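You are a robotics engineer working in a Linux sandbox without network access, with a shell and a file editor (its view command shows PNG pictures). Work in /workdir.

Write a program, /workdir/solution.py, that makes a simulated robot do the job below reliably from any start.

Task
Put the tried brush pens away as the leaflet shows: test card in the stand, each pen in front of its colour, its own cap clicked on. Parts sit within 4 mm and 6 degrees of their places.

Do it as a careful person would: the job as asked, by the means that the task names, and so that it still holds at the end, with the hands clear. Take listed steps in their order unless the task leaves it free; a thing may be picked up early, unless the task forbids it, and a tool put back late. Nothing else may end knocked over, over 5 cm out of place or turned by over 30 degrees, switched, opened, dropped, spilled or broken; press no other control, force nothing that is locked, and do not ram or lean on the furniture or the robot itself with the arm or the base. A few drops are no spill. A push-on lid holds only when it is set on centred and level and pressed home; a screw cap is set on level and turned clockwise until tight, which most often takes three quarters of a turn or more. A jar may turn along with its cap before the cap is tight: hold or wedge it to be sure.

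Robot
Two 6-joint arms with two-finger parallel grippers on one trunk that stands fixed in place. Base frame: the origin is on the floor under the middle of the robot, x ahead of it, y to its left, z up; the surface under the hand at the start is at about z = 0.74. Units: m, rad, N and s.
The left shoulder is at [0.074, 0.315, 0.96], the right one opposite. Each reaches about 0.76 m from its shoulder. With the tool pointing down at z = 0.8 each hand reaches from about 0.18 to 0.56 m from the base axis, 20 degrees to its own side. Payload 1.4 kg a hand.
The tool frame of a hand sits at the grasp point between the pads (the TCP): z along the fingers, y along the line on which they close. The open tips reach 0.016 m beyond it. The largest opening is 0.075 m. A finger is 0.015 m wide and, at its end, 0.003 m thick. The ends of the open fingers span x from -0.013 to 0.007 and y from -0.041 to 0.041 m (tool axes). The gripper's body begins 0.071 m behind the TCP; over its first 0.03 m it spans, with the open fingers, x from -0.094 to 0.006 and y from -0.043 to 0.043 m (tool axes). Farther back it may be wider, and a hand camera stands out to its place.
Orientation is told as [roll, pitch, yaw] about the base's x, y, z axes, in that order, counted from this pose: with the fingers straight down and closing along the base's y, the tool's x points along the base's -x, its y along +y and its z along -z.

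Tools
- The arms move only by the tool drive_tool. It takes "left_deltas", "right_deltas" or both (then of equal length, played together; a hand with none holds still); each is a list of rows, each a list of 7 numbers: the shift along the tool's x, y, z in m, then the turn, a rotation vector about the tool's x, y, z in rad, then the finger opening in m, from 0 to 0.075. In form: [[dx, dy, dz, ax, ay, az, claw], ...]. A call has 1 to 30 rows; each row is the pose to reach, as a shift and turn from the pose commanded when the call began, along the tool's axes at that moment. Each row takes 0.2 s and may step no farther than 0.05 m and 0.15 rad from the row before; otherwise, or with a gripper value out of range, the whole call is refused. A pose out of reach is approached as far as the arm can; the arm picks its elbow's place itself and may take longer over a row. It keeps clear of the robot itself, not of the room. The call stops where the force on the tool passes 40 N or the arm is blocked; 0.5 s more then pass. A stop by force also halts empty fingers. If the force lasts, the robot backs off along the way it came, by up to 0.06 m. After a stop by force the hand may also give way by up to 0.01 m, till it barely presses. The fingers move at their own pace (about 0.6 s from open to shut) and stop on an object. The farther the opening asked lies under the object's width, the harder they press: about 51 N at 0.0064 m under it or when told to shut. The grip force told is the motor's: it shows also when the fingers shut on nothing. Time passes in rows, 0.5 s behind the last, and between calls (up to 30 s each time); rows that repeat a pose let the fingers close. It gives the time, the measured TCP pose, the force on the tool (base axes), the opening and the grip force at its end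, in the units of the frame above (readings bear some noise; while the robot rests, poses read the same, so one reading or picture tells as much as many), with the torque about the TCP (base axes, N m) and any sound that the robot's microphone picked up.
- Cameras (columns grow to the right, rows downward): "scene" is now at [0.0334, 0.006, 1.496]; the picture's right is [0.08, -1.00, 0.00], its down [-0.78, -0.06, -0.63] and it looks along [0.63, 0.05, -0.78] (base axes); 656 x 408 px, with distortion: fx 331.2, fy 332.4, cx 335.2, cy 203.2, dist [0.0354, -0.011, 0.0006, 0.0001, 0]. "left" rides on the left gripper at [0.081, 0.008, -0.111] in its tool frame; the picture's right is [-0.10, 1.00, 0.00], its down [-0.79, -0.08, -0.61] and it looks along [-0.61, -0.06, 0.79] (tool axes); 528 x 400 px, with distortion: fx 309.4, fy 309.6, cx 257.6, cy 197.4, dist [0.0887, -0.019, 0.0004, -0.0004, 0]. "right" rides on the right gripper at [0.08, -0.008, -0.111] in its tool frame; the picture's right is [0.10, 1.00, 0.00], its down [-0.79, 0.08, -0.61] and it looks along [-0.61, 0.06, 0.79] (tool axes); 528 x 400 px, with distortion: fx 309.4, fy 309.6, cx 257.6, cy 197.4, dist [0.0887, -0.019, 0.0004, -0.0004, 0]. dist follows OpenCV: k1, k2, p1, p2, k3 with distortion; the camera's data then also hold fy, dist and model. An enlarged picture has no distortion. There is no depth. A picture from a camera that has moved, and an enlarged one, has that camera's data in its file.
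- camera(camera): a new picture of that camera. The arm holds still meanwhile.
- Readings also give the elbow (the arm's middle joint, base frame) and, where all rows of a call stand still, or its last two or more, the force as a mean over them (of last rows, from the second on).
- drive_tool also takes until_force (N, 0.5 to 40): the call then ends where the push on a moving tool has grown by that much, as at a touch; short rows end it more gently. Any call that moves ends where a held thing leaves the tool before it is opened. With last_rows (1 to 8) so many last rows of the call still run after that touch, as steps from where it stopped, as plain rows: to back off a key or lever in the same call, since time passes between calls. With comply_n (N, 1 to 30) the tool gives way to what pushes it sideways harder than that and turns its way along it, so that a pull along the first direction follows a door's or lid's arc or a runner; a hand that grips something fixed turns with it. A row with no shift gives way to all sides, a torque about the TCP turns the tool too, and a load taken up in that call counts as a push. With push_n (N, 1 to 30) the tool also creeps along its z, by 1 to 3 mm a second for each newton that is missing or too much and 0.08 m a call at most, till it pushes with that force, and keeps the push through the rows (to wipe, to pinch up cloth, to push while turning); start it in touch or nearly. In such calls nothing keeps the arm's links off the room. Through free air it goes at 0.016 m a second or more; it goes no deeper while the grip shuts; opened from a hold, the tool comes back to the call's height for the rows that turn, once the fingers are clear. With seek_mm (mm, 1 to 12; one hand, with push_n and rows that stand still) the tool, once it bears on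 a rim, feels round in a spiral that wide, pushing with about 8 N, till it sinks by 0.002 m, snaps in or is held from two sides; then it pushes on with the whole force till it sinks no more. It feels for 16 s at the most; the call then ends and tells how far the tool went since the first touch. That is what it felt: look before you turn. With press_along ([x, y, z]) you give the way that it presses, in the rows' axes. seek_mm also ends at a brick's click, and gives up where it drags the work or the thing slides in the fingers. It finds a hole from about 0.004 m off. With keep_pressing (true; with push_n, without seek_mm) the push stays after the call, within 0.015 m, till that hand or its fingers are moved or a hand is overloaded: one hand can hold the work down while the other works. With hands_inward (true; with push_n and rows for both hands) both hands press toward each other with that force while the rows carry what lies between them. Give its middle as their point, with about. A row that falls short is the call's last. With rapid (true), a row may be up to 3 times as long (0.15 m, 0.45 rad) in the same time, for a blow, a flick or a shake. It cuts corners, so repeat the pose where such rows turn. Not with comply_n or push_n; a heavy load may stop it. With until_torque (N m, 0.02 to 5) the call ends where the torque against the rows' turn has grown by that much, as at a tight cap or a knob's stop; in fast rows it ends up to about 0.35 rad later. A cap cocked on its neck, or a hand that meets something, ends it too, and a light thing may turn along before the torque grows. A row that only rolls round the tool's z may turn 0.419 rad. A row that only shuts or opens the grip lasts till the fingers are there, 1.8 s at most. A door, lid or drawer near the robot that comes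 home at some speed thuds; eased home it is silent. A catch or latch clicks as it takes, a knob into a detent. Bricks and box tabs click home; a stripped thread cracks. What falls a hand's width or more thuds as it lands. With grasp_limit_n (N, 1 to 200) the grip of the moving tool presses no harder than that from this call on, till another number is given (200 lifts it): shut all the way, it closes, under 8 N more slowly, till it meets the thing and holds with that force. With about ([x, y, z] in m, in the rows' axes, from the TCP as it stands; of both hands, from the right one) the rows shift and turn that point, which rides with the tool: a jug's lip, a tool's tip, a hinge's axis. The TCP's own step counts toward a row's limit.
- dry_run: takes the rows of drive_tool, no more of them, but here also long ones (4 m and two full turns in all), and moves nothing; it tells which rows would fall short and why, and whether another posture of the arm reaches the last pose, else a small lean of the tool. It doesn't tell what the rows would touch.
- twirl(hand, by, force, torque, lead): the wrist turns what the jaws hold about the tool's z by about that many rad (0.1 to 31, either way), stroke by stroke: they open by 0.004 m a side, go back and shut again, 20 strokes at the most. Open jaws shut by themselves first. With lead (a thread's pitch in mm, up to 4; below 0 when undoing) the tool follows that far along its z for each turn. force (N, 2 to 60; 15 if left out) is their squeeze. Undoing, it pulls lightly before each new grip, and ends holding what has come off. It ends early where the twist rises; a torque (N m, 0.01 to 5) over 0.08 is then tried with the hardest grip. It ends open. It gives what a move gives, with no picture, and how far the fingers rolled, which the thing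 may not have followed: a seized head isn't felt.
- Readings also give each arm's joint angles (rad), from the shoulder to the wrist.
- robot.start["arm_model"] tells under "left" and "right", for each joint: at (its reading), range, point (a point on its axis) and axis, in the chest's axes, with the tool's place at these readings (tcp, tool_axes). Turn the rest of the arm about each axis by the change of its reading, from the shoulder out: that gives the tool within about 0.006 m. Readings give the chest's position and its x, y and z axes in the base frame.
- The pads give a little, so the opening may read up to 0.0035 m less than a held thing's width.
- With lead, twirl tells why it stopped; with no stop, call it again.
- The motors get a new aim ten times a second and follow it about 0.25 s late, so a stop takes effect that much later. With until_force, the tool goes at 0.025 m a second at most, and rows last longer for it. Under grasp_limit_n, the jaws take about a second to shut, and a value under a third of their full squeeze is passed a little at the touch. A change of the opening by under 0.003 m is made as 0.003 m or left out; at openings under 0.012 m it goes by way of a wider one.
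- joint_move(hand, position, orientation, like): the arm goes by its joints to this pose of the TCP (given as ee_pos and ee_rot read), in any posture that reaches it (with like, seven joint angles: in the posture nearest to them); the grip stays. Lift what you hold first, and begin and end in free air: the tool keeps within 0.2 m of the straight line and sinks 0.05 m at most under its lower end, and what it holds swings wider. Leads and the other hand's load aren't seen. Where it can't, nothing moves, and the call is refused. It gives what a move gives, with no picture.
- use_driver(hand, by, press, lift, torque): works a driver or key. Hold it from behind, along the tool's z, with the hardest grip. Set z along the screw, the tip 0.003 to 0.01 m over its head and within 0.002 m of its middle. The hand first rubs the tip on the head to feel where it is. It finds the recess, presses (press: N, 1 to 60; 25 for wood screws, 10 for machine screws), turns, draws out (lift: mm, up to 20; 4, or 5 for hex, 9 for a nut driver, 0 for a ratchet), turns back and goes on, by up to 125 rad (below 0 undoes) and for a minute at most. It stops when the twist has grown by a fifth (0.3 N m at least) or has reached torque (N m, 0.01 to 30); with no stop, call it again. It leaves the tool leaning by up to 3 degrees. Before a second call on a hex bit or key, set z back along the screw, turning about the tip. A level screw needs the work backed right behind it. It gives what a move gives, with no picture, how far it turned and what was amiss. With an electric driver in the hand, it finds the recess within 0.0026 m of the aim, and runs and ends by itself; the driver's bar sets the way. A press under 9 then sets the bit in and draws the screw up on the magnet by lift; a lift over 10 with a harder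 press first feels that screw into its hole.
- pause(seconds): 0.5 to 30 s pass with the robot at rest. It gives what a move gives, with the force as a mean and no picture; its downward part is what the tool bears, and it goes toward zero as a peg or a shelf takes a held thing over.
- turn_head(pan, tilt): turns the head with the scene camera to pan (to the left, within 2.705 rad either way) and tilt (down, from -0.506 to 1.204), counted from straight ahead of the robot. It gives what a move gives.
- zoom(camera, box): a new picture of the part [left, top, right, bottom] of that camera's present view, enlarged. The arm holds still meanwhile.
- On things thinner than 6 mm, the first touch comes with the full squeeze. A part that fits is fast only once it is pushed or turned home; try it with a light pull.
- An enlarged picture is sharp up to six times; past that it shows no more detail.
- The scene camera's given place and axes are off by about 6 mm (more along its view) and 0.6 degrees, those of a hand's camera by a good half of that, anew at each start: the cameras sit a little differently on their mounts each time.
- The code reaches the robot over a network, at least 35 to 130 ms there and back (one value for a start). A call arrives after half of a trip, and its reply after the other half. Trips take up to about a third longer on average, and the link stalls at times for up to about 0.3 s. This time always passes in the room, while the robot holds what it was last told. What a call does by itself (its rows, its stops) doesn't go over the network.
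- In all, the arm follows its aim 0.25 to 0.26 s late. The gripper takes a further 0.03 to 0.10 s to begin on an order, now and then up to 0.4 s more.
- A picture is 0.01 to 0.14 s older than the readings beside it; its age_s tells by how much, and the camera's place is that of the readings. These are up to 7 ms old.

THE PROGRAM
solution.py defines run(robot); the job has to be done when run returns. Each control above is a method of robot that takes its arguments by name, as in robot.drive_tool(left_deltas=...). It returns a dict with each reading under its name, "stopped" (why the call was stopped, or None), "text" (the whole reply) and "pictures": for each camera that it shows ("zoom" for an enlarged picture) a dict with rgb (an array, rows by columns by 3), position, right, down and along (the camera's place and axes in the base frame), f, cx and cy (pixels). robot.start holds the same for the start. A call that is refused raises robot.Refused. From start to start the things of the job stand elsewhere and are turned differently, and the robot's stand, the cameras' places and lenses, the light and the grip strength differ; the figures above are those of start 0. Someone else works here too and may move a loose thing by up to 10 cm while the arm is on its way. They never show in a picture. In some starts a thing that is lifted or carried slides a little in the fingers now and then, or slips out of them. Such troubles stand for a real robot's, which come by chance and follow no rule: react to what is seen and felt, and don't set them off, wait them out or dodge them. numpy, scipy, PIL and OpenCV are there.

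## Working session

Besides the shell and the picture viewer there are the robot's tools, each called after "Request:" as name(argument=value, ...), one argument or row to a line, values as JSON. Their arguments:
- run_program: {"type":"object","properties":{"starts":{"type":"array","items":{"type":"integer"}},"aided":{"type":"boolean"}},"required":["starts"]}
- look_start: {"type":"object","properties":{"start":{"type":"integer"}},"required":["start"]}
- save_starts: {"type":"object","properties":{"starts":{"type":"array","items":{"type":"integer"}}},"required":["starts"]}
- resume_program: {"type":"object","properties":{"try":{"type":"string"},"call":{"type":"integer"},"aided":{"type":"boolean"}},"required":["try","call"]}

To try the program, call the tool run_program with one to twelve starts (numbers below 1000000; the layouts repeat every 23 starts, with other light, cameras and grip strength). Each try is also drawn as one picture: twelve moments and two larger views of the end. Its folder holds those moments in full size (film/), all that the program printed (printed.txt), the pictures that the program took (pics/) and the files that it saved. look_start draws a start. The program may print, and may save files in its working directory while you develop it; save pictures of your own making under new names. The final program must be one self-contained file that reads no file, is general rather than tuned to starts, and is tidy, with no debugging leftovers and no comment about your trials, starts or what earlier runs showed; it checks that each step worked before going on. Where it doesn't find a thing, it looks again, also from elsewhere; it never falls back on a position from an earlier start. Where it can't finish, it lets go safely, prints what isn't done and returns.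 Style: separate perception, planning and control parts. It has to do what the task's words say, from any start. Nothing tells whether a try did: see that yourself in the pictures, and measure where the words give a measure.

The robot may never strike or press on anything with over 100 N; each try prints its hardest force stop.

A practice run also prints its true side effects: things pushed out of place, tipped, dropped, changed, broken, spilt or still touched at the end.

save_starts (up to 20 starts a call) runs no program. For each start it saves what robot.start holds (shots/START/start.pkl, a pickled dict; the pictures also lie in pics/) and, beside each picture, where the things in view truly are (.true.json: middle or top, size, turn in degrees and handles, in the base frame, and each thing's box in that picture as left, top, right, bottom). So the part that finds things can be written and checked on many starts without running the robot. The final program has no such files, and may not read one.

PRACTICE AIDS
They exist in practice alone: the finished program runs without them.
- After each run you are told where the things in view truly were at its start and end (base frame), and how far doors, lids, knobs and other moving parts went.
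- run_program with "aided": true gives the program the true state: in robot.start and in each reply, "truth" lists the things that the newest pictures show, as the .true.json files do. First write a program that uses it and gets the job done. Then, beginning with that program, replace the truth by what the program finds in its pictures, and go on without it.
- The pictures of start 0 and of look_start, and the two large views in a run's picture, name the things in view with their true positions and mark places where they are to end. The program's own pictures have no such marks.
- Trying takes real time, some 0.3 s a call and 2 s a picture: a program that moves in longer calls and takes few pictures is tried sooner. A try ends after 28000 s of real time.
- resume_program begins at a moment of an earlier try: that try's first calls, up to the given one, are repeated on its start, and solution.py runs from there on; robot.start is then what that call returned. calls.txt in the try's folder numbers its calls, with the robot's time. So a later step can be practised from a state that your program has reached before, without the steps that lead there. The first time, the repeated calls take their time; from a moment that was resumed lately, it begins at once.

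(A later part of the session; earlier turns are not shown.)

```bash
cd /workdir && wc -l parts/*.py && cat parts/40_control.py
```

```text
   303 parts/00_base.py
   169 parts/10_shapes.py
   365 parts/20_vision.py
   339 parts/25_things.py
   124 parts/30_paths.py
   404 parts/35_plans.py
   203 parts/40_control.py
   328 parts/50_setup.py
   434 parts/60_job.py
  2669 total


# =============================================================================
# Control
# =============================================================================

ROW_TIME, ROW_SHIFT, ROW_TURN, CALL_ROWS = 0.2, 0.046, 0.14, 30
WRIST_LEAD = np.array([0.0, 0.0, 0.0, 0.15, 0.15, 0.15])


def timed_rows(arm, waypoints, speed):
    """Joints every ROW_TIME along some waypoints, easing in and out; the slower wrist leads."""
    waypoints = np.asarray(waypoints)
    dense = np.vstack([np.linspace(a, b, 8, endpoint=False) for a, b in zip(waypoints, waypoints[1:])]
                      + [waypoints[-1]])
    tools = arm.read_pose(dense)
    steps = gap(tools[:-1], tools[1:])
    way = np.r_[0, np.cumsum(np.maximum(norm(steps[:, :3]), norm(steps[:, 3:]) / 3) + 1e-9)]
    ramp = min(0.7, max(0.2, way[-1] / speed))
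    duration = max(way[-1] / speed + ramp, 2 * ramp)
    clock = np.linspace(0, duration, 100)
    done = np.cumsum(np.minimum(np.minimum(clock, duration - clock) / ramp, 1.0))
    times = np.arange(1, math.ceil(duration / ROW_TIME) + 1) * ROW_TIME
    return np.stack([np.interp(np.interp(times + lead, clock, done / done[-1] * way[-1]), way, dense[:, i])
                     for i, lead in enumerate(WRIST_LEAD)], 1)


class Hand:
    """One arm with its gripper: what it reads, what it was told and where it should be."""

    def __init__(self, rig, name):
        self.rig, self.name, self.arm = rig, name, Arm(name)
        self.read(rig.robot.start)
        self.command, self.goal = self.joints, self.joints
        self.command_known = False
        self.opening = WIDE_OPEN
        self.heading = np.zeros(6)
        self.lags = [[band] * 3 for band in (0.002, 0.005, 0.003, 0.010, 0.009, 0.008)]
        self.load, self.grip = None, None

    def read(self, reply):
        self.joints = self.arm.joints_in(reply)
        self.width = reply[self.name + "_width"]
        self.force = np.array(reply[self.name + "_ft_force"])

    @property
    def tool(self):
        return self.arm.tool(self.joints)

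    @property
    def dead_band(self):
        """How far each joint stops short of its command, as lately seen."""
        return np.array([np.median(lags[-15:]) for lags in self.lags])

    def send(self, rows, **options):
        """Command rows of joints; tells why the robot stopped, or None."""
        steps = gap(*(self.arm.read_pose(q) for q in (np.vstack([self.command, rows[:-1]]), rows)))
        counts = np.ceil(np.maximum(norm(steps[:, :3]) / ROW_SHIFT, norm(steps[:, 3:]) / ROW_TURN) + 1e-9)
        rows = np.vstack([np.linspace(a, b, int(count) + 1)[1:]
                          for a, b, count in zip([self.command, *rows], rows, counts)])
        first = 0
        for _ in rows:
            some = rows[first:first + CALL_ROWS]
            if not len(some):
                break
            deltas = gap(np.eye(4), inverse(self.arm.read_pose(self.command)) @ self.arm.read_pose(some))
            deltas = deltas[np.maximum.accumulate(norm(deltas[:, 3:])) < 2.6]
            table = [[*map(float, delta), float(self.opening)] for delta in deltas]
            reply = self.rig.call("drive_tool", **{self.name + "_deltas": table}, **options)
            first += len(deltas)
            self.command = rows[first - 1]
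            if reply["stopped"] or "out of reach" in reply["text"]:
                for hand in self.rig.hands.values():
                    hand.command, hand.goal, hand.command_known = hand.joints, hand.joints, False
                    hand.heading = np.zeros(6)
                return reply["stopped"] or "it cannot get there"
        return None

    def anchor(self):
        """Make the command known again, by a joint move on the spot."""
        tool = self.arm.read_pose(self.goal)
        self.rig.call("joint_move", hand=self.name, position=tool[:3, 3].tolist(),
                      orientation=Rotation.from_matrix(tool[:3, :3] @ TOOL_DOWN).as_euler("xyz").tolist(),
                      like=self.arm.joint_list(self.goal))
        self.command, self.command_known, self.heading = self.goal, True, np.zeros(6)

    def follow(self, legs, speed, rest=4, **options):
        """Go along legs of joint waypoints, leading each joint by its dead band."""
        wanted = np.vstack([timed_rows(self.arm, leg, speed) for leg in legs])
        rows, band, last = [], self.dead_band, self.goal.copy()
        far = abs(wanted[-1] - legs[-1][0]) > 0.05
        for q in wanted:
            moving = abs(q - last) > 0.0007
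            self.heading = np.where(moving, np.sign(q - last), self.heading)
            last = np.where(moving, q, last)
            rows.append(q + self.heading * band)
        self.goal = wanted[-1]
        stopped = self.send(np.array(rows + rows[-1:] * rest), **options)
        if stopped is None and rest >= 4:
            for i in np.flatnonzero(far):
                self.lags[i].append(np.clip((self.command - self.joints)[i] * self.heading[i], 0, 0.02))
        return stopped

    def line(self, q, tool):
        """Joint waypoints of the straight way from some joints to a tool pose."""
        start = self.arm.tool(q)
        shares = np.linspace(0, 1, 3 + int(travel_between(start, tool) / 0.01))
        waypoints, room = self.arm.solve(between(start, tool, shares))
        if room[1:].min() < min(room[0], 0.0) - 0.02:
            raise Setback("out of the %s hand's reach" % self.name)
        return np.vstack([q, waypoints[1:]])

    def glide(self, tools, speed=0.06, rest=4):
        """Go straight from where the tool should be to a pose, or to several in turn."""
        legs = []
        for tool in np.reshape(tools, (-1, 4, 4)):
            legs.append(self.line(legs[-1][-1] if legs else self.goal, tool))
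        return self.follow(legs, speed, rest)

    def miss(self, point=(0.0, 0.0, 0.0)):
        """The shift of a point of the tool that is left to the goal."""
        return self.arm.jacobian(self.joints, point)[:3] @ (self.goal - self.joints)

    def settle(self, point=(0.0, 0.0, 0.0), tolerance=0.0015):
        """Shake off the joints' friction with a fading tremor while a point is not at its goal.

        The miss that is left after a tremor is taken for an offset of the command.
        """
        fading = np.r_[np.linspace(1, 0.15, 6) * (-1) ** np.arange(6), 0, 0]
        for _ in range(3):
            if norm(self.miss(point)) > tolerance:
                self.heading = np.zeros(6)
                if self.send(self.goal + np.outer(fading, 1.5 * self.dead_band)) is None:
                    left = np.clip(gap(*self.arm.read_pose(np.array([self.goal, self.joints]))) / LARGEST_OFFSET, -1, 1)
                    self.drift = self.drift + 0.7 * left * LARGEST_OFFSET

    def push(self, point, force, rows=3):
        """Raise the push of a point of the tool, which is at its goal, to a force."""
        command = self.goal + self.arm.strain(self.goal, point, force)
        self.heading = np.zeros(6)
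        return self.send(np.vstack([np.linspace(self.command, command, rows + 1)[1:], command]))

    def set_opening(self, opening, **options):
        self.opening = opening
        return self.send(np.array([self.command] * 2), **options)

    def holds(self, kind):
        return self.opening == 0 and max(kind.width - 0.005, 0.0008) < self.width < kind.width + 0.003


class Rig:
    """The robot's two hands and three cameras."""

    def __init__(self, robot):
        self.robot = robot
        self.hands = {name: Hand(self, name) for name in HANDS}
        self.lenses = robot.start["pictures"]
        self.whites = {name: white_of([picture]) for name, picture in self.lenses.items()}
        self.head = picture_pose(self.lenses["scene"])
        self.head_error = np.eye(4)
        self.reply = robot.start
        self.sounds = []

    def call(self, control, **arguments):
        try:
            self.reply = getattr(self.robot, control)(**arguments)
        except self.robot.Refused as refusal:
            raise Setback("%s was refused: %s" % (control, refusal))
        if self.reply.get("heard"):
            self.sounds.append(str(self.reply["heard"]))
        for hand in self.hands.values():
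            if hand.name + "_joint angles" in self.reply:
                hand.read(self.reply)
        return self.reply

    def turn_head(self, pan, tilt):
        self.call("turn_head", pan=pan, tilt=tilt)
        self.head = picture_pose(self.call("camera", camera="scene")["pictures"]["scene"])

    def other(self, hand):
        return self.hands["left" if hand.name == "right" else "right"]

    def camera_pose(self, camera):
        if camera == "scene":
            return self.head @ self.head_error
        return self.hands[camera].arm.camera(self.hands[camera].joints)

    def look(self, camera, points, margin=0.01, screen=Shape()):
        """A view of some points with a margin round them, as large as the camera gives it."""
        lens = self.lenses[camera]
        size = np.array(lens["rgb"].shape[1::-1])
        local = place(inverse(self.camera_pose(camera)), points)
        pixels = project_with_lens(lens, local)
        spare = margin * lens["f"] / max(local[:, 2].min(), 0.05)
        low, high = np.clip(pixels.min(0) - spare, 0, size), np.clip(pixels.max(0) + spare, 0, size)
        half = np.maximum((high - low) / 2, size / 12)
        middle = np.clip((low + high) / 2, half, size - half)
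        box = [int(round(v)) for v in (*(middle - half), *(middle + half))]
        picture = self.call("zoom", camera=camera, box=box)["pictures"]["zoom"]
        for hand in self.hands.values():
            shape = gripper(hand.width).at(hand.tool)
            screen += shape if hand.name == camera else arm_shape(hand.arm, hand.joints, hand.width)
        return View(picture, self.camera_pose(camera), self.whites[camera], screen, camera)
```

```bash
cd /workdir && cat parts/60_job.py
```

```text
class Job(Workplace):
    """Taking, passing on and mounting the parts."""

    def plan_for(self, part):
        arms = {name: hand.arm for name, hand in self.rig.hands.items()}
        things = self.things(without=part)
        return Plan(arms, part.kind, self.stand @ part.seat, ROOM + things, self.middle,
                    free_spots(part.kind, free_place(part.kind, self.stand, things)))

    @property
    def middle(self):
        """Where the hands meet."""
        return np.array([self.stand[0, 3] - 0.18, 0.0, 0.95])

    def holder(self, part):
        return next((hand for hand in self.rig.hands.values() if hand.load is part), None)

    def check_hold(self, hand):
        if not hand.holds(hand.load.kind):
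            raise Setback("the %s is not in the %s hand" % (hand.load.name, hand.name))

    # ---- short moves

    def move(self, hand, tool, speed=0.05, rest=4):
        """Take a hand straight to a pose."""
        stopped = hand.glide(tool, speed, rest)
        if stopped:
            raise Setback("the %s hand was stopped: %s" % (hand.name, stopped))

    def close_in(self, hand, entry, tool):
        """Bring open fingers along their length to an entry pose, on to a pose, and shut them."""
        self.move(hand, backed(entry, 0.028))
        hand.settle()
        self.move(hand, entry, 0.04)
        note('  close_in', hand.name, 'miss', mm(hand.miss()))  #D
        if norm(hand.miss()) > 0.007:
            raise Setback("the %s hand's fingers have met something" % hand.name)
        if travel_between(entry, tool) > 0.002:
            self.move(hand, tool, 0.03)
        hand.set_opening(0.0)

    def withdraw(self, hand):
        """Draw a hand out of a tight place: back, up or both, as it stays clearest."""
        tool, shape, obstacles = hand.tool, self.carried(hand), self.obstacles(hand)
        ways = np.array([shifted(backed(tool, back), up * UP) for back, up in
                         ((STANDOFF, 0), (0.035, 0), (0, 0.045), (0.03, 0.03), (0.015, 0.03), (0.02, 0), (0, 0.02))])
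        stages = np.array([between(tool, way, [0.2, 0.4, 0.7, 1.0]) for way in ways])
        merit = shape.clearance(stages, obstacles, 0.012).sum(1) - 0.0005 * np.arange(len(ways))
        self.move(hand, ways[np.argmax(merit + np.minimum(hand.arm.solve(stages)[1].min(1), 0))], rest=0)

    def let_go(self, hand, opening):
        """Open the fingers and draw them back."""
        hand.load = None
        hand.set_opening(opening)
        way = backed(hand.tool, STANDOFF)
        if hand.arm.solve(way)[1] > 0:
            self.move(hand, way, rest=0)
        else:
            self.withdraw(hand)

    # ---- looking at held parts

    def look_at_load(self, hand, camera, slack):
        view = self.rig.look(camera, place(hand.tool @ hand.grip, hand.load.kind.corners), 0.02)
        view.slack = slack
        return view

    def measure_grip(self, hand, views):
        """Measure how a part lies between the pads, with the hand's camera and some other views."""
        part = hand.load
        if part.kind is not CARD:
            views = [self.look_at_load(hand, hand.name, 0.0003), *views]
        frame = hand.tool @ HANDLINGS[part.kind].squared(hand.grip)
        results = []
        for width, random in ((1.0, None), (3.0, self.random)):
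            guess = Guess(frame, hand.tool, [0.004 * width, 0.0005, 0.004 * width], [0.012, 0.06 * width, 0.012])
            results.append(measure(views, part.kind, part.colour, guess, random))
            if results[-1][1].support > 0.65:
                break
        frame, fit = max(results, key=lambda result: result[1].count)
        note('  grip', desc(hand.grip, part), '->', desc(inverse(hand.tool) @ frame, part), len(results), '%.2f' % fit.support, off(self, part, frame))  #D
        if fit.support < 0.35:
            raise Setback("the %s does not show in the %s hand" % (part.name, hand.name))
        hand.grip = inverse(hand.tool) @ frame

    def watch(self, holder, points, directions):
        """Bring the free hand to where it sees some points from about one of some directions.

        It stays out of the holder's way down and back. Returns the cameras to look with.
        """
        hand, middle = self.rig.other(holder), points.mean(0)
        seated = shifted(holder.tool, -0.045 * UP)
        later = [arm_shape(holder.arm, holder.arm.solve(tool)[0], 0.04) for tool in (seated, backed(seated, STANDOFF))]
        q = viewpoints(hand.arm, self.rig.lenses[hand.name], points, self.carried(hand),
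                       sum(later, self.obstacles(hand)), self.random, (0.14, 0.42), 0.035, 12000)
        if not len(q):
            return [holder.name, "scene"]
        eyes = hand.arm.camera(q)[:, :3, 3]
        merit = ((unit(eyes - middle) @ np.transpose(directions)).max(1) - 2.5 * norm(eyes - middle)
                 - 0.2 * joint_distance(q, hand.joints))
        screen = arm_shape(holder.arm, holder.joints, holder.width) + self.things()
        best = np.argsort(-merit)[:60]
        hidden = np.array([screen.hides(eye, points, 0.003).mean() for eye in eyes[best]])
        self.travel(hand, q[best[np.argmax(merit[best] - 2 * hidden)]])
        return [holder.name, "scene", hand.name]

    def sight_over_stand(self, hand, cameras, points):
        """The pose of a held part, measured against the stand near some points."""
        part, views = hand.load, []
        expected = hand.tool @ hand.grip
        for camera in cameras:
            view = self.rig.look(camera, points, 0.012 if camera == "scene" else 0.04, self.things_in_stand())
            register_near(view, self.stand, points.mean(0), part.kind.shape.at(expected))
            views.append(view)
        results = []
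        for width, random in ((1.0, None), (3.0, self.random)):
            guess = Guess(expected, hand.tool, [0.003 * width, 0.002, 0.003 * width], [0.008, 0.03 * width, 0.008])
            results.append(measure(views, part.kind, part.colour, guess, random))
            if results[-1][1].support > 0.65:
                break
        frame, fit = max(results, key=lambda result: result[1].count)
        note('  sight', ' '.join('%s%.1f:%d/%d' % (v.camera[0], v.slack * 1e3, a.sum(), s.sum()) for v, a, s in zip(views, fit.agree, fit.sought)), len(results), mm(fit.x[:6]), off(self, part, frame))  #D
        if fit.support < 0.35:
            raise Setback("the %s does not show in the %s hand" % (part.name, hand.name))
        return frame

    def take_aim(self, hand, cameras, points):
        """Correct a grip by a sighting over the stand; tells whether it was about as planned."""
        planned, hand.grip = hand.grip, inverse(hand.tool) @ self.sight_over_stand(hand, cameras, points)
        return travel_between(inverse(planned), inverse(hand.grip)) < 0.012

    # ---- the steps

    def look_closely(self, part, hand, overview):
        """Measure a resting part anew, from the hand that is about to take it."""
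        if part.kind is CARD:
            view = self.rig.look("scene", part.corners, 0.03)
            frame, fit = measure([view], CARD, "any", card_guess(part.frame))
            found = fit.support > 0.5 or not view.shows(place(part.frame, CARD.squares)).sum() > 1
        else:
            view = self.rig.look(hand.name, part.corners, 0.02)
            view.slack, overview.slack = 0.0003, 0.003
            frame, quality = pin_down([view, overview], part.kind, part.colour, [part.frame], self.random)
            found = quality > 1.0 and likeness([view], part.kind, part.colour, frame[None])[0] > 0.4
        note('  seen', found, frame is not None and (mm(frame[:3, 3] - part.frame[:3, 3]), off(self, part, frame)))  #D
        part.frame = frame if found else None
        if not found:
            raise Setback("the %s is not where it was" % part.name)

    def pick(self, part, plan):
        """Take a part from where it rests, after a close look."""
        hands, seen_by = self.rig.hands, None
        overview = self.rig.look("scene", part.corners, 0.02)
        for looks_left in (3, 2, 1, 0):
            way = plan.best_pick(part.frame, {name: hands[name].joints for name in HANDS}, part.failed_picks)
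            if way is None:
                raise Setback("no way to take the %s" % part.name)
            hand = hands[way.hand]
            standoffs = backed(way.entry, np.array([[1.0], [0.8], [0.6]]) * STANDOFF)
            standoff = standoffs[np.argmax(np.minimum(hand.arm.solve(standoffs)[1], 0.01))]
            if seen_by is hand and travel_between(hand.tool, standoff) < 0.035:
                break
            self.travel(hand, hand.arm.solve(standoff)[0], opening=way.opening)
            if looks_left < 2 and seen_by is hand:
                break
            self.look_closely(part, hand, overview)
            seen_by = hand
        note('pick', part.name, hand.name, '%.2f' % way.cost, desc(way.grip, part), '%.3f' % way.opening, 'dip %.0f' % np.degrees(np.arcsin(-way.tool[2, 2])))  #D
        hand.opening = way.opening
        part.failed_picks.append(way.tool)
        frame, part.frame = part.frame, None
        self.close_in(hand, way.entry, way.tool)
        hand.load, hand.grip = part, inverse(hand.tool) @ (way.tool @ way.grip if part.kind is CARD else frame)
        self.check_hold(hand)
        if travel_between(way.tool, way.exit) > 0.002:
            self.move(hand, way.exit, 0.03)
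        if part.kind is CARD and in_rest(frame):
            self.furniture["card rest"] = CARD_REST.at(hand.tool @ hand.grip)
        lifted = shifted(hand.tool, np.array([[LIFT], [0.03]]) * UP)
        self.move(hand, lifted[np.argmax(np.minimum(hand.arm.solve(lifted)[1], 0.0))])
        self.check_hold(hand)
        self.measure_grip(hand, [self.look_at_load(hand, "scene", 0.003)])
        part.failed_picks.clear()

    def hand_over(self, giver, new_grip):
        """Pass a part to the other hand; tells whether the arms can meet for it."""
        part, taker = giver.load, self.rig.other(giver)
        handling = HANDLINGS[part.kind]
        joints = find_meeting(giver.arm, taker.arm, handling, giver.grip, new_grip, self.middle,
                              ROOM + self.things(), self.random)
        if joints is None:
            return False
        self.travel(giver, joints[0])
        self.check_hold(giver)
        tool, planned = taker.arm.tool(joints[1]), giver.grip
        overview = self.look_at_load(giver, "scene", 0.003)
        self.travel(taker, taker.arm.solve(backed(tool, STANDOFF))[0], opening=handling.wide)
        view = self.look_at_load(giver, "scene" if part.kind is CARD else taker.name, 0.002)
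        self.measure_grip(giver, [view, overview])
        if travel_between(giver.tool @ planned @ inverse(new_grip), giver.tool @ giver.grip @ inverse(new_grip)) > 0.02:
            return True
        frame = giver.tool @ giver.grip
        if part.kind is not CARD:
            view.slack = 0.0003
            frame = measure([view], part.kind, part.colour, Guess(frame, tool, 0.0018, 0.006))[0]
        tool = handling.nearest_tool(frame, new_grip, tool)
        self.close_in(taker, tool, tool)
        if not taker.holds(part.kind):
            self.let_go(taker, handling.wide)
            raise Setback("the %s hand missed the %s" % (taker.name, part.name))
        taker.load, taker.grip = part, inverse(taker.tool) @ frame
        self.let_go(giver, handling.wide)
        self.check_hold(taker)
        cameras = ["scene"] if part.kind is CARD else ["scene", giver.name]
        self.measure_grip(taker, [self.look_at_load(taker, camera, 0.003) for camera in cameras])
        return True

    def set_down(self, hand, tool):
        """Lower a held part onto the table, to a pose of the tool, and let it go."""
        part = hand.load
        self.travel(hand, hand.arm.solve(shifted(tool, 0.03 * UP))[0])
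        self.move(hand, shifted(tool, -0.001 * UP), 0.03)
        part.frame = None if part.kind is CARD else tool @ hand.grip
        self.let_go(hand, HANDLINGS[part.kind].wide)

    def put_down(self, hand, tool):
        """Set a part on the table where the tool's pose has it, to take it anew."""
        spot = tool @ hand.grip
        self.travel(hand, hand.arm.solve(shifted(tool, 0.03 * UP))[0])
        self.check_hold(hand)
        self.measure_grip(hand, [self.look_at_load(hand, "scene", 0.003)])
        self.set_down(hand, HANDLINGS[hand.load.kind].nearest_tool(spot, hand.grip, tool))
        return True

    def mount(self, hand, tool):
        """Lower a pen into its hole or a cap onto its pen, and leave it there."""
        part = hand.load
        handling, goal = HANDLINGS[part.kind], self.stand @ part.seat

        def at(height, aside=np.zeros(3)):
            return handling.nearest_tool(shifted(goal, height * UP + aside), hand.grip, tool)

        def height():
            return (hand.tool @ hand.grip)[2, 3] - goal[2, 3]

        self.travel(hand, hand.arm.solve(at(handling.entry + 0.012))[0])
        self.check_hold(hand)
        points = goal[:3, 3] + handling.entry * UP + box_corners([-0.008, -0.008, 0.002], [0.008, 0.008, 0.045])
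        cameras = self.watch(hand, points, [hand.tool[:3, 1], -hand.tool[:3, 1]])
        self.rig.sounds.clear()
        low = handling.entry - 0.009 if part.kind is PEN else 0.008
        for attempt in range(8):
            if not self.take_aim(hand, cameras, points):
                return True
            aside = 0.0012 * (attempt > 1) * about(2, 2.4 * attempt)[0]
            self.move(hand, at(handling.entry + 0.006, aside), 0.03)
            hand.settle(hand.grip[:3, 3], 0.002)
            miss = hand.miss(hand.grip[:3, 3])  #D
            self.move(hand, at(low, aside), 0.025)
            note('  down', mm(miss), mm(hand.miss(hand.grip[:3, 3])), hand.force)  #D
            self.check_hold(hand)
            if height() < low + 0.005:
                self.move(hand, shifted(hand.tool, (0.002 - height()) * UP), 0.03)
                if part.kind is PEN or self.click_on(hand):
                    break
            self.move(hand, shifted(hand.tool, (handling.entry + 0.009 - height()) * UP), 0.04)
        else:
            raise Setback("the %s does not go into its place" % part.name)
        part.frame, part.placed = goal, True
        self.let_go(hand, handling.loose)
        note('  left', true_of(part) and (true_of(part)['centre'], true_of(part)['tilt']))  #D
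        return True

    def slot_in(self, hand, tool):
        """Work the card into the slot, the corner under the hand first, and leave it there."""
        card, handling = hand.load, HANDLINGS[CARD]
        side = 1.0 if pinched_at(hand.grip)[1] >= 0 else -1.0
        lean = -turn_of((inverse(self.stand) @ tool @ hand.grip)[:3, :3])[1]
        corners = np.outer([side, -side], [0, CARD_LENGTH / 2, 0])
        tilted, deep = (handling.TILT, handling.INSET), min(depth_at(lean) + 0.002, 0.008)

        def at(*arguments):
            return self.stand @ card_in_slot(side, lean, *arguments) @ inverse(hand.grip)

        def levelled_in():
            """With the near corner in, slide it to the slot's end and lower the far one."""
            for press in (0.002, 0.003, 0.004, 0.0):
                self.check_hold(hand)
                self.take_aim(hand, cameras, points)
                depths = -place(inverse(self.stand) @ hand.tool @ hand.grip, corners)[:, 2]
                note('  depths', '%.0f' % np.degrees(lean), mm(depths), hand.force)  #D
                if depths[0] < 0.0012 or depths[1] > 0.0008 or not press:
                    return depths.min() > 0.0008
                self.move(hand, [at(deep, 0.8 * handling.TILT, -press), at(deep, -0.008, 0.0005 - press)], 0.02)

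        self.travel(hand, hand.arm.solve(at(-0.012, *tilted))[0])
        self.check_hold(hand)
        points = place(self.stand, box_corners([0, -0.02 * side, 0], [SLOT_X, side * CARD_LENGTH / 2, 0.115]))
        cameras = self.watch(hand, points, [self.stand[:3, :3] @ unit([-0.55, -0.75 * side, 0.35])])
        cameras.remove(hand.name)
        for _ in range(10):
            if not self.take_aim(hand, cameras, points):
                return True
            self.move(hand, at(-0.006, *tilted, 0.003), 0.03)
            hand.settle(place(hand.grip, corners[0]), 0.002)
            self.move(hand, [at(depth, *tilted, aside) for depth, aside in handling.SWEEPS], 0.012)
            if levelled_in():
                break
            self.move(hand, [shifted(hand.tool, 0.014 * UP), at(-0.012, *tilted)], 0.03)
            self.check_stand()
        else:
            raise Setback("the card does not go into the slot")
        if depth_at(lean) > 0.01:
            self.move(hand, at(depth_at(lean)), 0.03)
        if lean > 0.03:
            upright = self.stand @ card_in_slot(side, -0.015, min(depth_at(lean) + 0.003, SLOT_DEPTH))
            hand.set_opening(handling.wide)
            self.rig.look(cameras[-1], points, 0.03)  #D
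            self.move(hand, handling.follow_through(hand.arm, upright, hand.grip, lean), 0.025)
            self.rig.look(cameras[-1], points, 0.03); note('  through', true_of(card)['centre'], true_of(card)['tilt'], hand.force)  #D
        card.frame, card.placed = self.stand @ card.seat, True
        self.let_go(hand, handling.wide)
        return True

    def click_on(self, hand):
        """Press the cap down, ever harder, until it clicks; tells whether it did."""
        def clicked():
            return any("snap" in sound or "click" in sound for sound in self.rig.sounds)

        for force in (10, 16, 21, 26, 31):
            if clicked() or hand.push(hand.grip[:3, 3], -force * UP):
                break
            note('  press', force, hand.force, self.rig.sounds, true_of(hand.load) and (true_of(hand.load)['centre'], true_of(hand.load)['tilt']))  #D
        hand.push(hand.grip[:3, 3], 0 * UP)
        return clicked()

    def recover(self):
        """After a setback: give up what is no longer held, and get the hands clear."""
        for hand in self.rig.hands.values():
            with contextlib.suppress(*TROUBLES):
                if hand.load and not hand.holds(hand.load.kind):
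                    hand.load = None
                if not hand.load and hand.opening == 0:
                    hand.set_opening(0.03)
                if self.carried(hand).clearance(hand.tool, self.obstacles(hand)) < 0.01:
                    self.withdraw(hand)

    def advance(self, hand):
        """Take the next step with the part in a hand."""
        part = hand.load
        steps = {"mount": self.slot_in if part.kind is CARD else self.mount,
                 "hand over": self.hand_over, "put down": self.put_down}
        for _, step, target in self.plan_for(part).next_steps(hand.name, hand.grip)[:8]:
            note(step, hand.name, '%.2f' % _, desc(target if step == 'hand over' else hand.grip, part))  #D
            if steps[step](hand, target):
                return
        raise Setback("no way on with the %s" % part.name)

    def put_away(self, part):
        """Take a part, and bring it step by step to its place, as far as that goes."""
        patience = MOST_SETBACKS if part.kind is CARD else part.setbacks + 4
        for step in range(20):
            hand = self.holder(part)
            if (step and hand is None) or part.setbacks >= patience:
                break
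            try:
                self.advance(hand) if hand else self.pick(part, self.plan_for(part))
            except TROUBLES as trouble:
                note('SETBACK', trouble, '' if isinstance(trouble, Setback) else traceback.format_exc()[-600:])  #D
                part.set_back(trouble)
                self.recover()
        else:
            part.set_back("it does not stay in the grip")
        note('DONE', part.name, part.placed, true_of(part) and (true_of(part)['centre'], true_of(part)['tilt']))  #D

    def empty_hands(self):
        """Put down what the hands still hold."""
        for hand in list(self.rig.hands.values()) * 3:
            if hand.load:
                try:
                    point = free_place(hand.load.kind, self.stand, self.things())
                    self.set_down(hand, way_down(hand.arm, hand.load.kind, hand.grip, point,
                                                 ROOM + self.things(), self.random))
                except TROUBLES:
                    self.recover()
        if any(hand.load for hand in self.rig.hands.values()):
            raise Setback("a hand cannot put down what it holds")

    def next_part(self):
        """The card, then the pens, then the caps, and of each the easiest first; None at the end."""
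        due = [part for part in [self.card, *self.pens] if part.due]
        due += [cap for pen, cap in zip(self.pens, self.caps) if cap.due and pen.placed]
        return min(due, default=None, key=lambda part: (
            (CARD, PEN, CAP).index(part.kind), part.setbacks // 3,
            part.frame is None or part.frame[2, 2] < 0.9, -part.seat[1, 3]))

    def work(self):
        """Put the parts away one by one, with a look round before and after each."""
        failures = 0
        for _ in range(80):
            try:
                self.empty_hands()
                self.survey()
            except TROUBLES as trouble:
                note('SETBACK in survey', trouble, '' if isinstance(trouble, Setback) else traceback.format_exc()[-600:])  #D
                failures += 1
                if failures > 10:
                    raise
                self.recover()
                continue
            part = self.next_part()
            if part is None:
                return
            save_state(self, '%d' % LOG['n'])  #D
            if part.frame is not None:
                self.put_away(part)


def run(robot):
    job = Job(robot)
    for step in job.get_to_know, job.work:
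        try:
            step()
        except TROUBLES as trouble:
            print("Stopped:", trouble)
            break
    for step in job.empty_hands, job.park_hands:
        with contextlib.suppress(*TROUBLES):
            step()
    for part in job.parts:
        if not part.placed:
            print("Not done: the %s is not in its place (%s)." % (part.name, part.trouble))
```

```bash
cd /workdir && cat parts/50_setup.py
```

```text
# =============================================================================
# The job
# =============================================================================

STAND_CORNERS = box_corners([STAND_FRONT, -STAND_LENGTH / 2, 0], [STAND_BACK, STAND_LENGTH / 2, 0])[::2]
STAND_RANGE = box_corners([0.38, -0.35, STAND_Z], [0.8, 0.42, STAND_Z])
STAND = block([STAND_FRONT, -STAND_LENGTH / 2, TABLE_Z - STAND_Z], [STAND_BACK, STAND_LENGTH / 2, 0], 0.01)
TILES = [box_corners([x - 0.19, y - 0.26, TABLE_Z], [x + 0.19, y + 0.26, 0.8])
         for x, y in ((0.52, 0.38), (0.44, -0.17), (0.72, -0.3), (0.38, 0.15), (0.45, -0.48), (0.75, 0.45))]
MOST_SETBACKS = 12


class Part:
    """A pen, a cap or the card: where it rests (None if held or lost) and its seat in the stand."""

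    def __init__(self, kind, colour):
        self.kind, self.colour = kind, colour
        self.name = "card" if kind is CARD else "%s %s" % (colour, kind.name)
        self.frame, self.seat = None, None
        self.placed = False
        self.failed_picks, self.setbacks, self.trouble = [], 0, "not begun"

    def set_back(self, trouble):
        self.setbacks, self.trouble = self.setbacks + 1, str(trouble)

    @property
    def due(self):
        return not self.placed and self.setbacks < MOST_SETBACKS

    @property
    def corners(self):
        return place(self.frame, self.kind.corners)


class Workplace:
    """The robot at its table: what stands where, and moving about between it."""

    def __init__(self, robot):
        self.rig = Rig(robot)
        self.random = np.random.default_rng(1)
        self.stand = None
        self.card = Part(CARD, "any")
        self.pens, self.caps = ([Part(kind, colour) for colour in COLOURS] for kind in (PEN, CAP))
        self.parts = [self.card, *self.pens, *self.caps]
        self.furniture = {"unknown": Shape(hull(box_corners([0.25, -0.7, TABLE_Z], [1.0, 0.7, 0.87])))}
        self.boards = {}

    def things(self, without=None):
        """The shape of all that is on the table."""
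        resting = [part.kind.shape.at(part.frame) for part in self.parts
                   if part.frame is not None and part is not without]
        return sum([*self.furniture.values(), *resting], Shape())

    def things_in_stand(self):
        return sum([part.kind.shape.at(part.frame) for part in self.parts if part.placed], Shape())

    def loads(self):
        return sum([hand.load.kind.shape.at(hand.tool @ hand.grip) for hand in self.rig.hands.values() if hand.load],
                   Shape())

    def obstacles(self, hand):
        other = self.rig.other(hand)
        shape = ROOM + self.things() + arm_shape(other.arm, other.joints, other.width)
        return shape + other.load.kind.shape.at(other.tool @ other.grip) if other.load else shape

    def carried(self, hand):
        shape = gripper(max(hand.width, hand.opening))
        return shape + hand.load.kind.shape.at(hand.grip) if hand.load else shape

    # ---- moving about

    def travel(self, hand, goal, rest=4, opening=None):
        """Take a hand through free air to some joints; an empty other hand makes way."""
        other = self.rig.other(hand)
        if not hand.command_known:
            hand.anchor()
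        if not other.load and clearance(hand.arm, goal, self.carried(hand),
                                        arm_shape(other.arm, other.joints, other.width)) < 0.025:
            self.park(other)
        if opening is not None:
            hand.opening = opening
        route = find_path(hand.arm, hand.goal, goal, self.carried(hand), self.obstacles(hand), self.random)
        stopped = hand.follow(list(zip(route, route[1:])), 0.2, rest)
        if stopped:
            raise Setback("the %s hand was stopped on its way: %s" % (hand.name, stopped))

    def park(self, hand):
        side = hand.arm.side
        goal = hand.arm.solve(pointing([0.2, 0.52 * side, 1.0], 0.9 * side, math.pi / 2))[0]
        if joint_distance(goal, hand.goal) > 0.02:
            self.travel(hand, goal, rest=0)

    def park_hands(self):
        """Park both hands, the higher one first unless it is hemmed in."""
        first, second = sorted(self.rig.hands.values(), key=lambda hand: -hand.tool[2, 3])
        with contextlib.suppress(Setback):
            self.park(first)
        self.park(second)
        self.park(first)

    # ---- getting to know the place

    def find_stand(self):
        rig = self.rig
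        stand = locate_stand(rig.look("scene", STAND_RANGE))
        if stand is None:
            raise Setback("the stand is not in sight")
        view = rig.look("scene", place(stand, STAND_CORNERS), 0.02)
        register_on_stand(view, stand, 0.01, 0.01, (0.004, 0.003, 0.002))
        rig.head_error = inverse(rig.head) @ view.frame
        self.stand = stand
        view = rig.look("scene", place(stand, box_corners([0.08, -0.26, -0.04], [0.3, 0.4, 0.16])), 0.0)
        self.furniture.update(stand=STAND.at(stand), leaflet=LEAFLET.at(find_leaflet(view, stand)[0]))

    def calibrate_hand(self, hand):
        """Learn how an arm truly stands from its camera's sightings of the stand."""
        rig, arm = self.rig, hand.arm
        corners = place(self.stand, STAND_CORNERS)
        outline = place(self.stand, np.vstack([HOLES, HOLES[1:5] + [SLOT_X, 0, 0]]))
        sightings = []
        for _ in range(16):
            options = viewpoints(arm, rig.lenses[hand.name], outline, self.carried(hand), self.obstacles(hand),
                                 self.random, (0.2, 0.4), 0.025 if len(sightings) > 1 else 0.045, 30000)
            if not len(options):
                continue
            self.travel(hand, options[most_telling(arm, [s[0] for s in sightings], options, self.stand)], rest=6)
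            view = rig.look(hand.name, corners, 0.015 if len(sightings) > 1 else 0.05)
            sighting = sight_stand(view, self.stand)
            if sighting is not None:
                sightings.append((hand.joints, *sighting))
                calibrate(arm, sightings)
                if len(sightings) >= 7:
                    return
        raise Setback("the %s camera does not find the stand" % hand.name)

    def views_of(self, tiles):
        """Each tile of the table with a view of it: from the head, and then from a hand."""
        for tile in tiles:
            yield tile, self.rig.look("scene", tile, 0.03)
        for tile in tiles:
            view = self.second_view((tile + tile.mean(0)) / 2, 0.15)
            if view:
                yield tile, view

    def find_card(self):
        """Find the card in its rest, and from its colours where each part belongs."""
        for tile, view in self.views_of([TILES[i] for i in (2, 1, 4, 5, 0)]):
            frame, score = find_card(view, tile.min(0)[:2], tile.max(0)[:2])
            if score < 0.7:
                continue
            view = self.rig.look(view.camera, place(frame, CARD.corners), 0.05)
            frame, score = find_card(view, frame[:2, 3] - 0.05, frame[:2, 3] + 0.05)
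            frame, fit = measure([view], CARD, "any", card_guess(frame))
            colours = CARD.colours(frame, view)
            if colours and fit.support > 0.6:
                self.card.frame = frame
                self.card.seat = card_in_slot(1, 0.0, SLOT_DEPTH)
                self.furniture["card rest"] = CARD_REST.at(frame)
                for pen, cap in zip(self.pens, self.caps):
                    pen.seat = pose(position=HOLES[colours.index(pen.colour)] - HOLE_DEPTH * UP)
                    cap.seat = shifted(pen.seat, PEN.body * UP)
                return
        self.card.set_back("it is not in sight")

    def decoys(self, part):
        """The shape of what else shows a part's colour."""
        others = [other.kind.shape.at(other.frame) for other in self.parts if other is not part
                  and other.frame is not None and other.colour in (part.colour, "any")]
        return sum(others, self.furniture["leaflet"])

    def spot(self, parts):
        """Rough frames for lost pens and caps; for those found only."""
        found = {}
        for _, view in self.views_of(TILES) if parts else ():
            for part in parts:
                best = found.get(part, (0.3,))[0]
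                if best < 0.65:
                    for score, frames in find_cylinders(view, part.kind, part.colour, self.decoys(part))[:1]:
                        score *= 1.0 if view.shows(place(frames[0], 1.1 * part.kind.corners)).all() else 0.7
                        if score > best:
                            found[part] = (score, frames)
            if len(found) == len(parts) and (view.camera != "scene" or min(s for s, _ in found.values()) >= 0.65):
                break
        return {part: frames for part, (_, frames) in found.items()}

    def second_view(self, points, margin):
        """A view of some points from a hand that looks across the head's line of sight; or None."""
        middle, options = points.mean(0), []
        for hand in self.rig.hands.values():
            if hand.load is None:
                q = viewpoints(hand.arm, self.rig.lenses[hand.name], points, self.carried(hand),
                               self.obstacles(hand), self.random, (0.17, 0.4), 0.03, 6000)
                sights = hand.arm.camera(q)[:, :3, 3] - middle
                apart = norm(np.cross(unit(sights), unit(self.rig.head[:3, 3] - middle)))
                merit = np.minimum(apart, 0.65) - norm(sights) + 0.5 * unit(sights)[:, 2]
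                options += zip(merit - 0.2 * joint_distance(q, hand.joints), [hand] * len(q), q)
        if not options:
            return None
        _, hand, q = max(options, key=lambda option: option[0])
        self.travel(hand, q)
        return self.rig.look(hand.name, points, margin)

    def seek(self, parts):
        """Find lost pens and caps, each from the head and from a hand."""
        self.park_hands()
        rough, groups = {}, []
        for kind in PEN, CAP:
            rough.update(self.spot([part for part in parts if part.kind is kind]))
            for part, frames in rough.items():
                part.frame = frames[0]
        for part in rough:
            group = next((group for group in groups
                          if norm(group[0].corners.mean(0) - part.corners.mean(0)) < 0.14), None)
            groups.append([part]) if group is None else group.append(part)
        clouds = [np.vstack([part.corners for part in group]) for group in groups]
        overviews = [self.rig.look("scene", points, 0.03) for points in clouds]
        self.find_boards()
        for group, points, overview in zip(groups, clouds, overviews):
            views = [view for view in (overview, self.second_view(points, 0.02)) if view]
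            for part in group:
                frame, quality = pin_down(views, part.kind, part.colour, rough[part], self.random)
                part.frame = frame if quality > 0.9 else None
                note('seek', part.name, '%.2f' % quality, off(self, part, frame) if frame is not None else '')  #D
        for part in parts:
            if part.frame is None:
                part.set_back("it is not in sight")

    def find_boards(self):
        """Find the pen rest and the peg board, at first under their parts."""
        for name, board, parts in (("pen rest", PEN_REST, self.pens), ("peg board", PEG_BOARD, self.caps)):
            middles = [part.corners.mean(0) for part in parts if part.frame is not None and not part.placed]
            near = self.boards.get(name, np.median(middles, axis=0) if middles else None)
            if near is not None:
                view = self.rig.look("scene", box_corners(near - [0.12, 0.2, 0], near + [0.12, 0.2, 0]), 0.02)
                frame, score = board.find(view, near, 0.12)
                if score > 0.4:
                    self.boards[name], self.furniture[name] = frame[:3, 3] + TABLE_Z * UP, board.shape.at(frame)

    def check_stand(self):
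        """Follow the stand, and what is in it, if it has been moved; returns a view of them."""
        points = np.vstack([STAND_CORNERS, place(card_in_slot(1, 0.0, SLOT_DEPTH), CARD.corners)])
        view = self.rig.look("scene", place(self.stand, points), 0.02, self.things_in_stand() + self.loads())
        moved = follow_stand(view, self.stand)
        if moved is None:
            rough = locate_stand(self.rig.look("scene", STAND_RANGE))
            if rough is not None:
                view = self.rig.look("scene", place(rough, points), 0.02, self.loads())
                moved = follow_stand(view, rough)
        note('stand', moved is not None and mm(gap(self.stand, moved)[[0, 1, 5]]))  #D
        if moved is not None:
            self.stand, self.furniture["stand"] = moved, STAND.at(moved)
        for part in self.parts:
            if part.placed:
                part.frame = self.stand @ part.seat
        return view

    def check_placed(self):
        """See from the head that what was put away stands in its place."""
        view = self.check_stand()
        placed = [part for part in self.parts if part.placed]
        for part in placed:
            if part.kind is not CARD:
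                if not part.kind.shows_seated(part.frame, view, part.colour):
                    part.frame, part.placed = None, False
            elif placed == [part]:
                view.screen = Shape()
                guess = Guess(part.frame, part.frame, [0.001, 0.004, 0.01], [0.06, 0.06, 0.01])
                frame, fit = measure([view], CARD, "any", guess, self.random)
                part.placed = fit.support > 0.5 and norm(place(frame, CARD.corners) - part.corners).max() < 0.008
                note('  card', '%.2f' % fit.support, mm(fit.x[:6]), mm(norm(place(frame, CARD.corners) - part.corners).max()))  #D
                part.frame = part.frame if part.placed else frame if fit.support > 0.5 else None
            if not part.placed:
                part.set_back("it did not stay there")
                note('NOT SEATED', part.name)  #D

    def survey(self):
        """See from the head that all parts still are where they were; seek the others."""
        self.park_hands()
        self.check_placed()
        for parts in self.pens, self.caps:
            resting = [part for part in parts if part.frame is not None and not part.placed]
            if resting:
                view = self.rig.look("scene", np.vstack([part.corners for part in resting]), 0.02)
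                for part in resting:
                    if (view.shows(part.corners).all()
                            and likeness([view], part.kind, part.colour, part.frame[None])[0] < 0.3):
                        part.frame = None
        if self.card.frame is None and self.card.due:
            self.find_card()
        lost = [part for part in self.pens + self.caps if part.frame is None and part.due]
        if lost:
            self.seek(lost)

    def calibrate(self):
        """Find the stand, and tie both arms to it."""
        self.park_hands()
        self.find_stand()
        stand = self.stand
        for hand in self.rig.hands.values():
            self.calibrate_hand(hand)
            self.park(hand)
        self.check_stand()
        if travel_between(stand, self.stand) > 0.002:
            raise Setback("the stand was moved")

    def get_to_know(self):
        """Calibrate, with the head turned if need be, and find all the parts."""
        for pans in [], [], [0.0], [0.3], [-0.3]:
            try:
                for pan in pans:
                    self.rig.turn_head(pan, 0.85)
                self.calibrate()
                break
            except TROUBLES as trouble:
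                note('SETBACK', trouble)  #D
                reason = trouble
        else:
            raise reason
        for _ in range(3):
            with contextlib.suppress(*TROUBLES):
                self.survey()
            if all(part.frame is not None for part in self.parts):
                break
        if self.card.seat is None:
            raise Setback("the card is not in sight")
        del self.furniture["unknown"]
```

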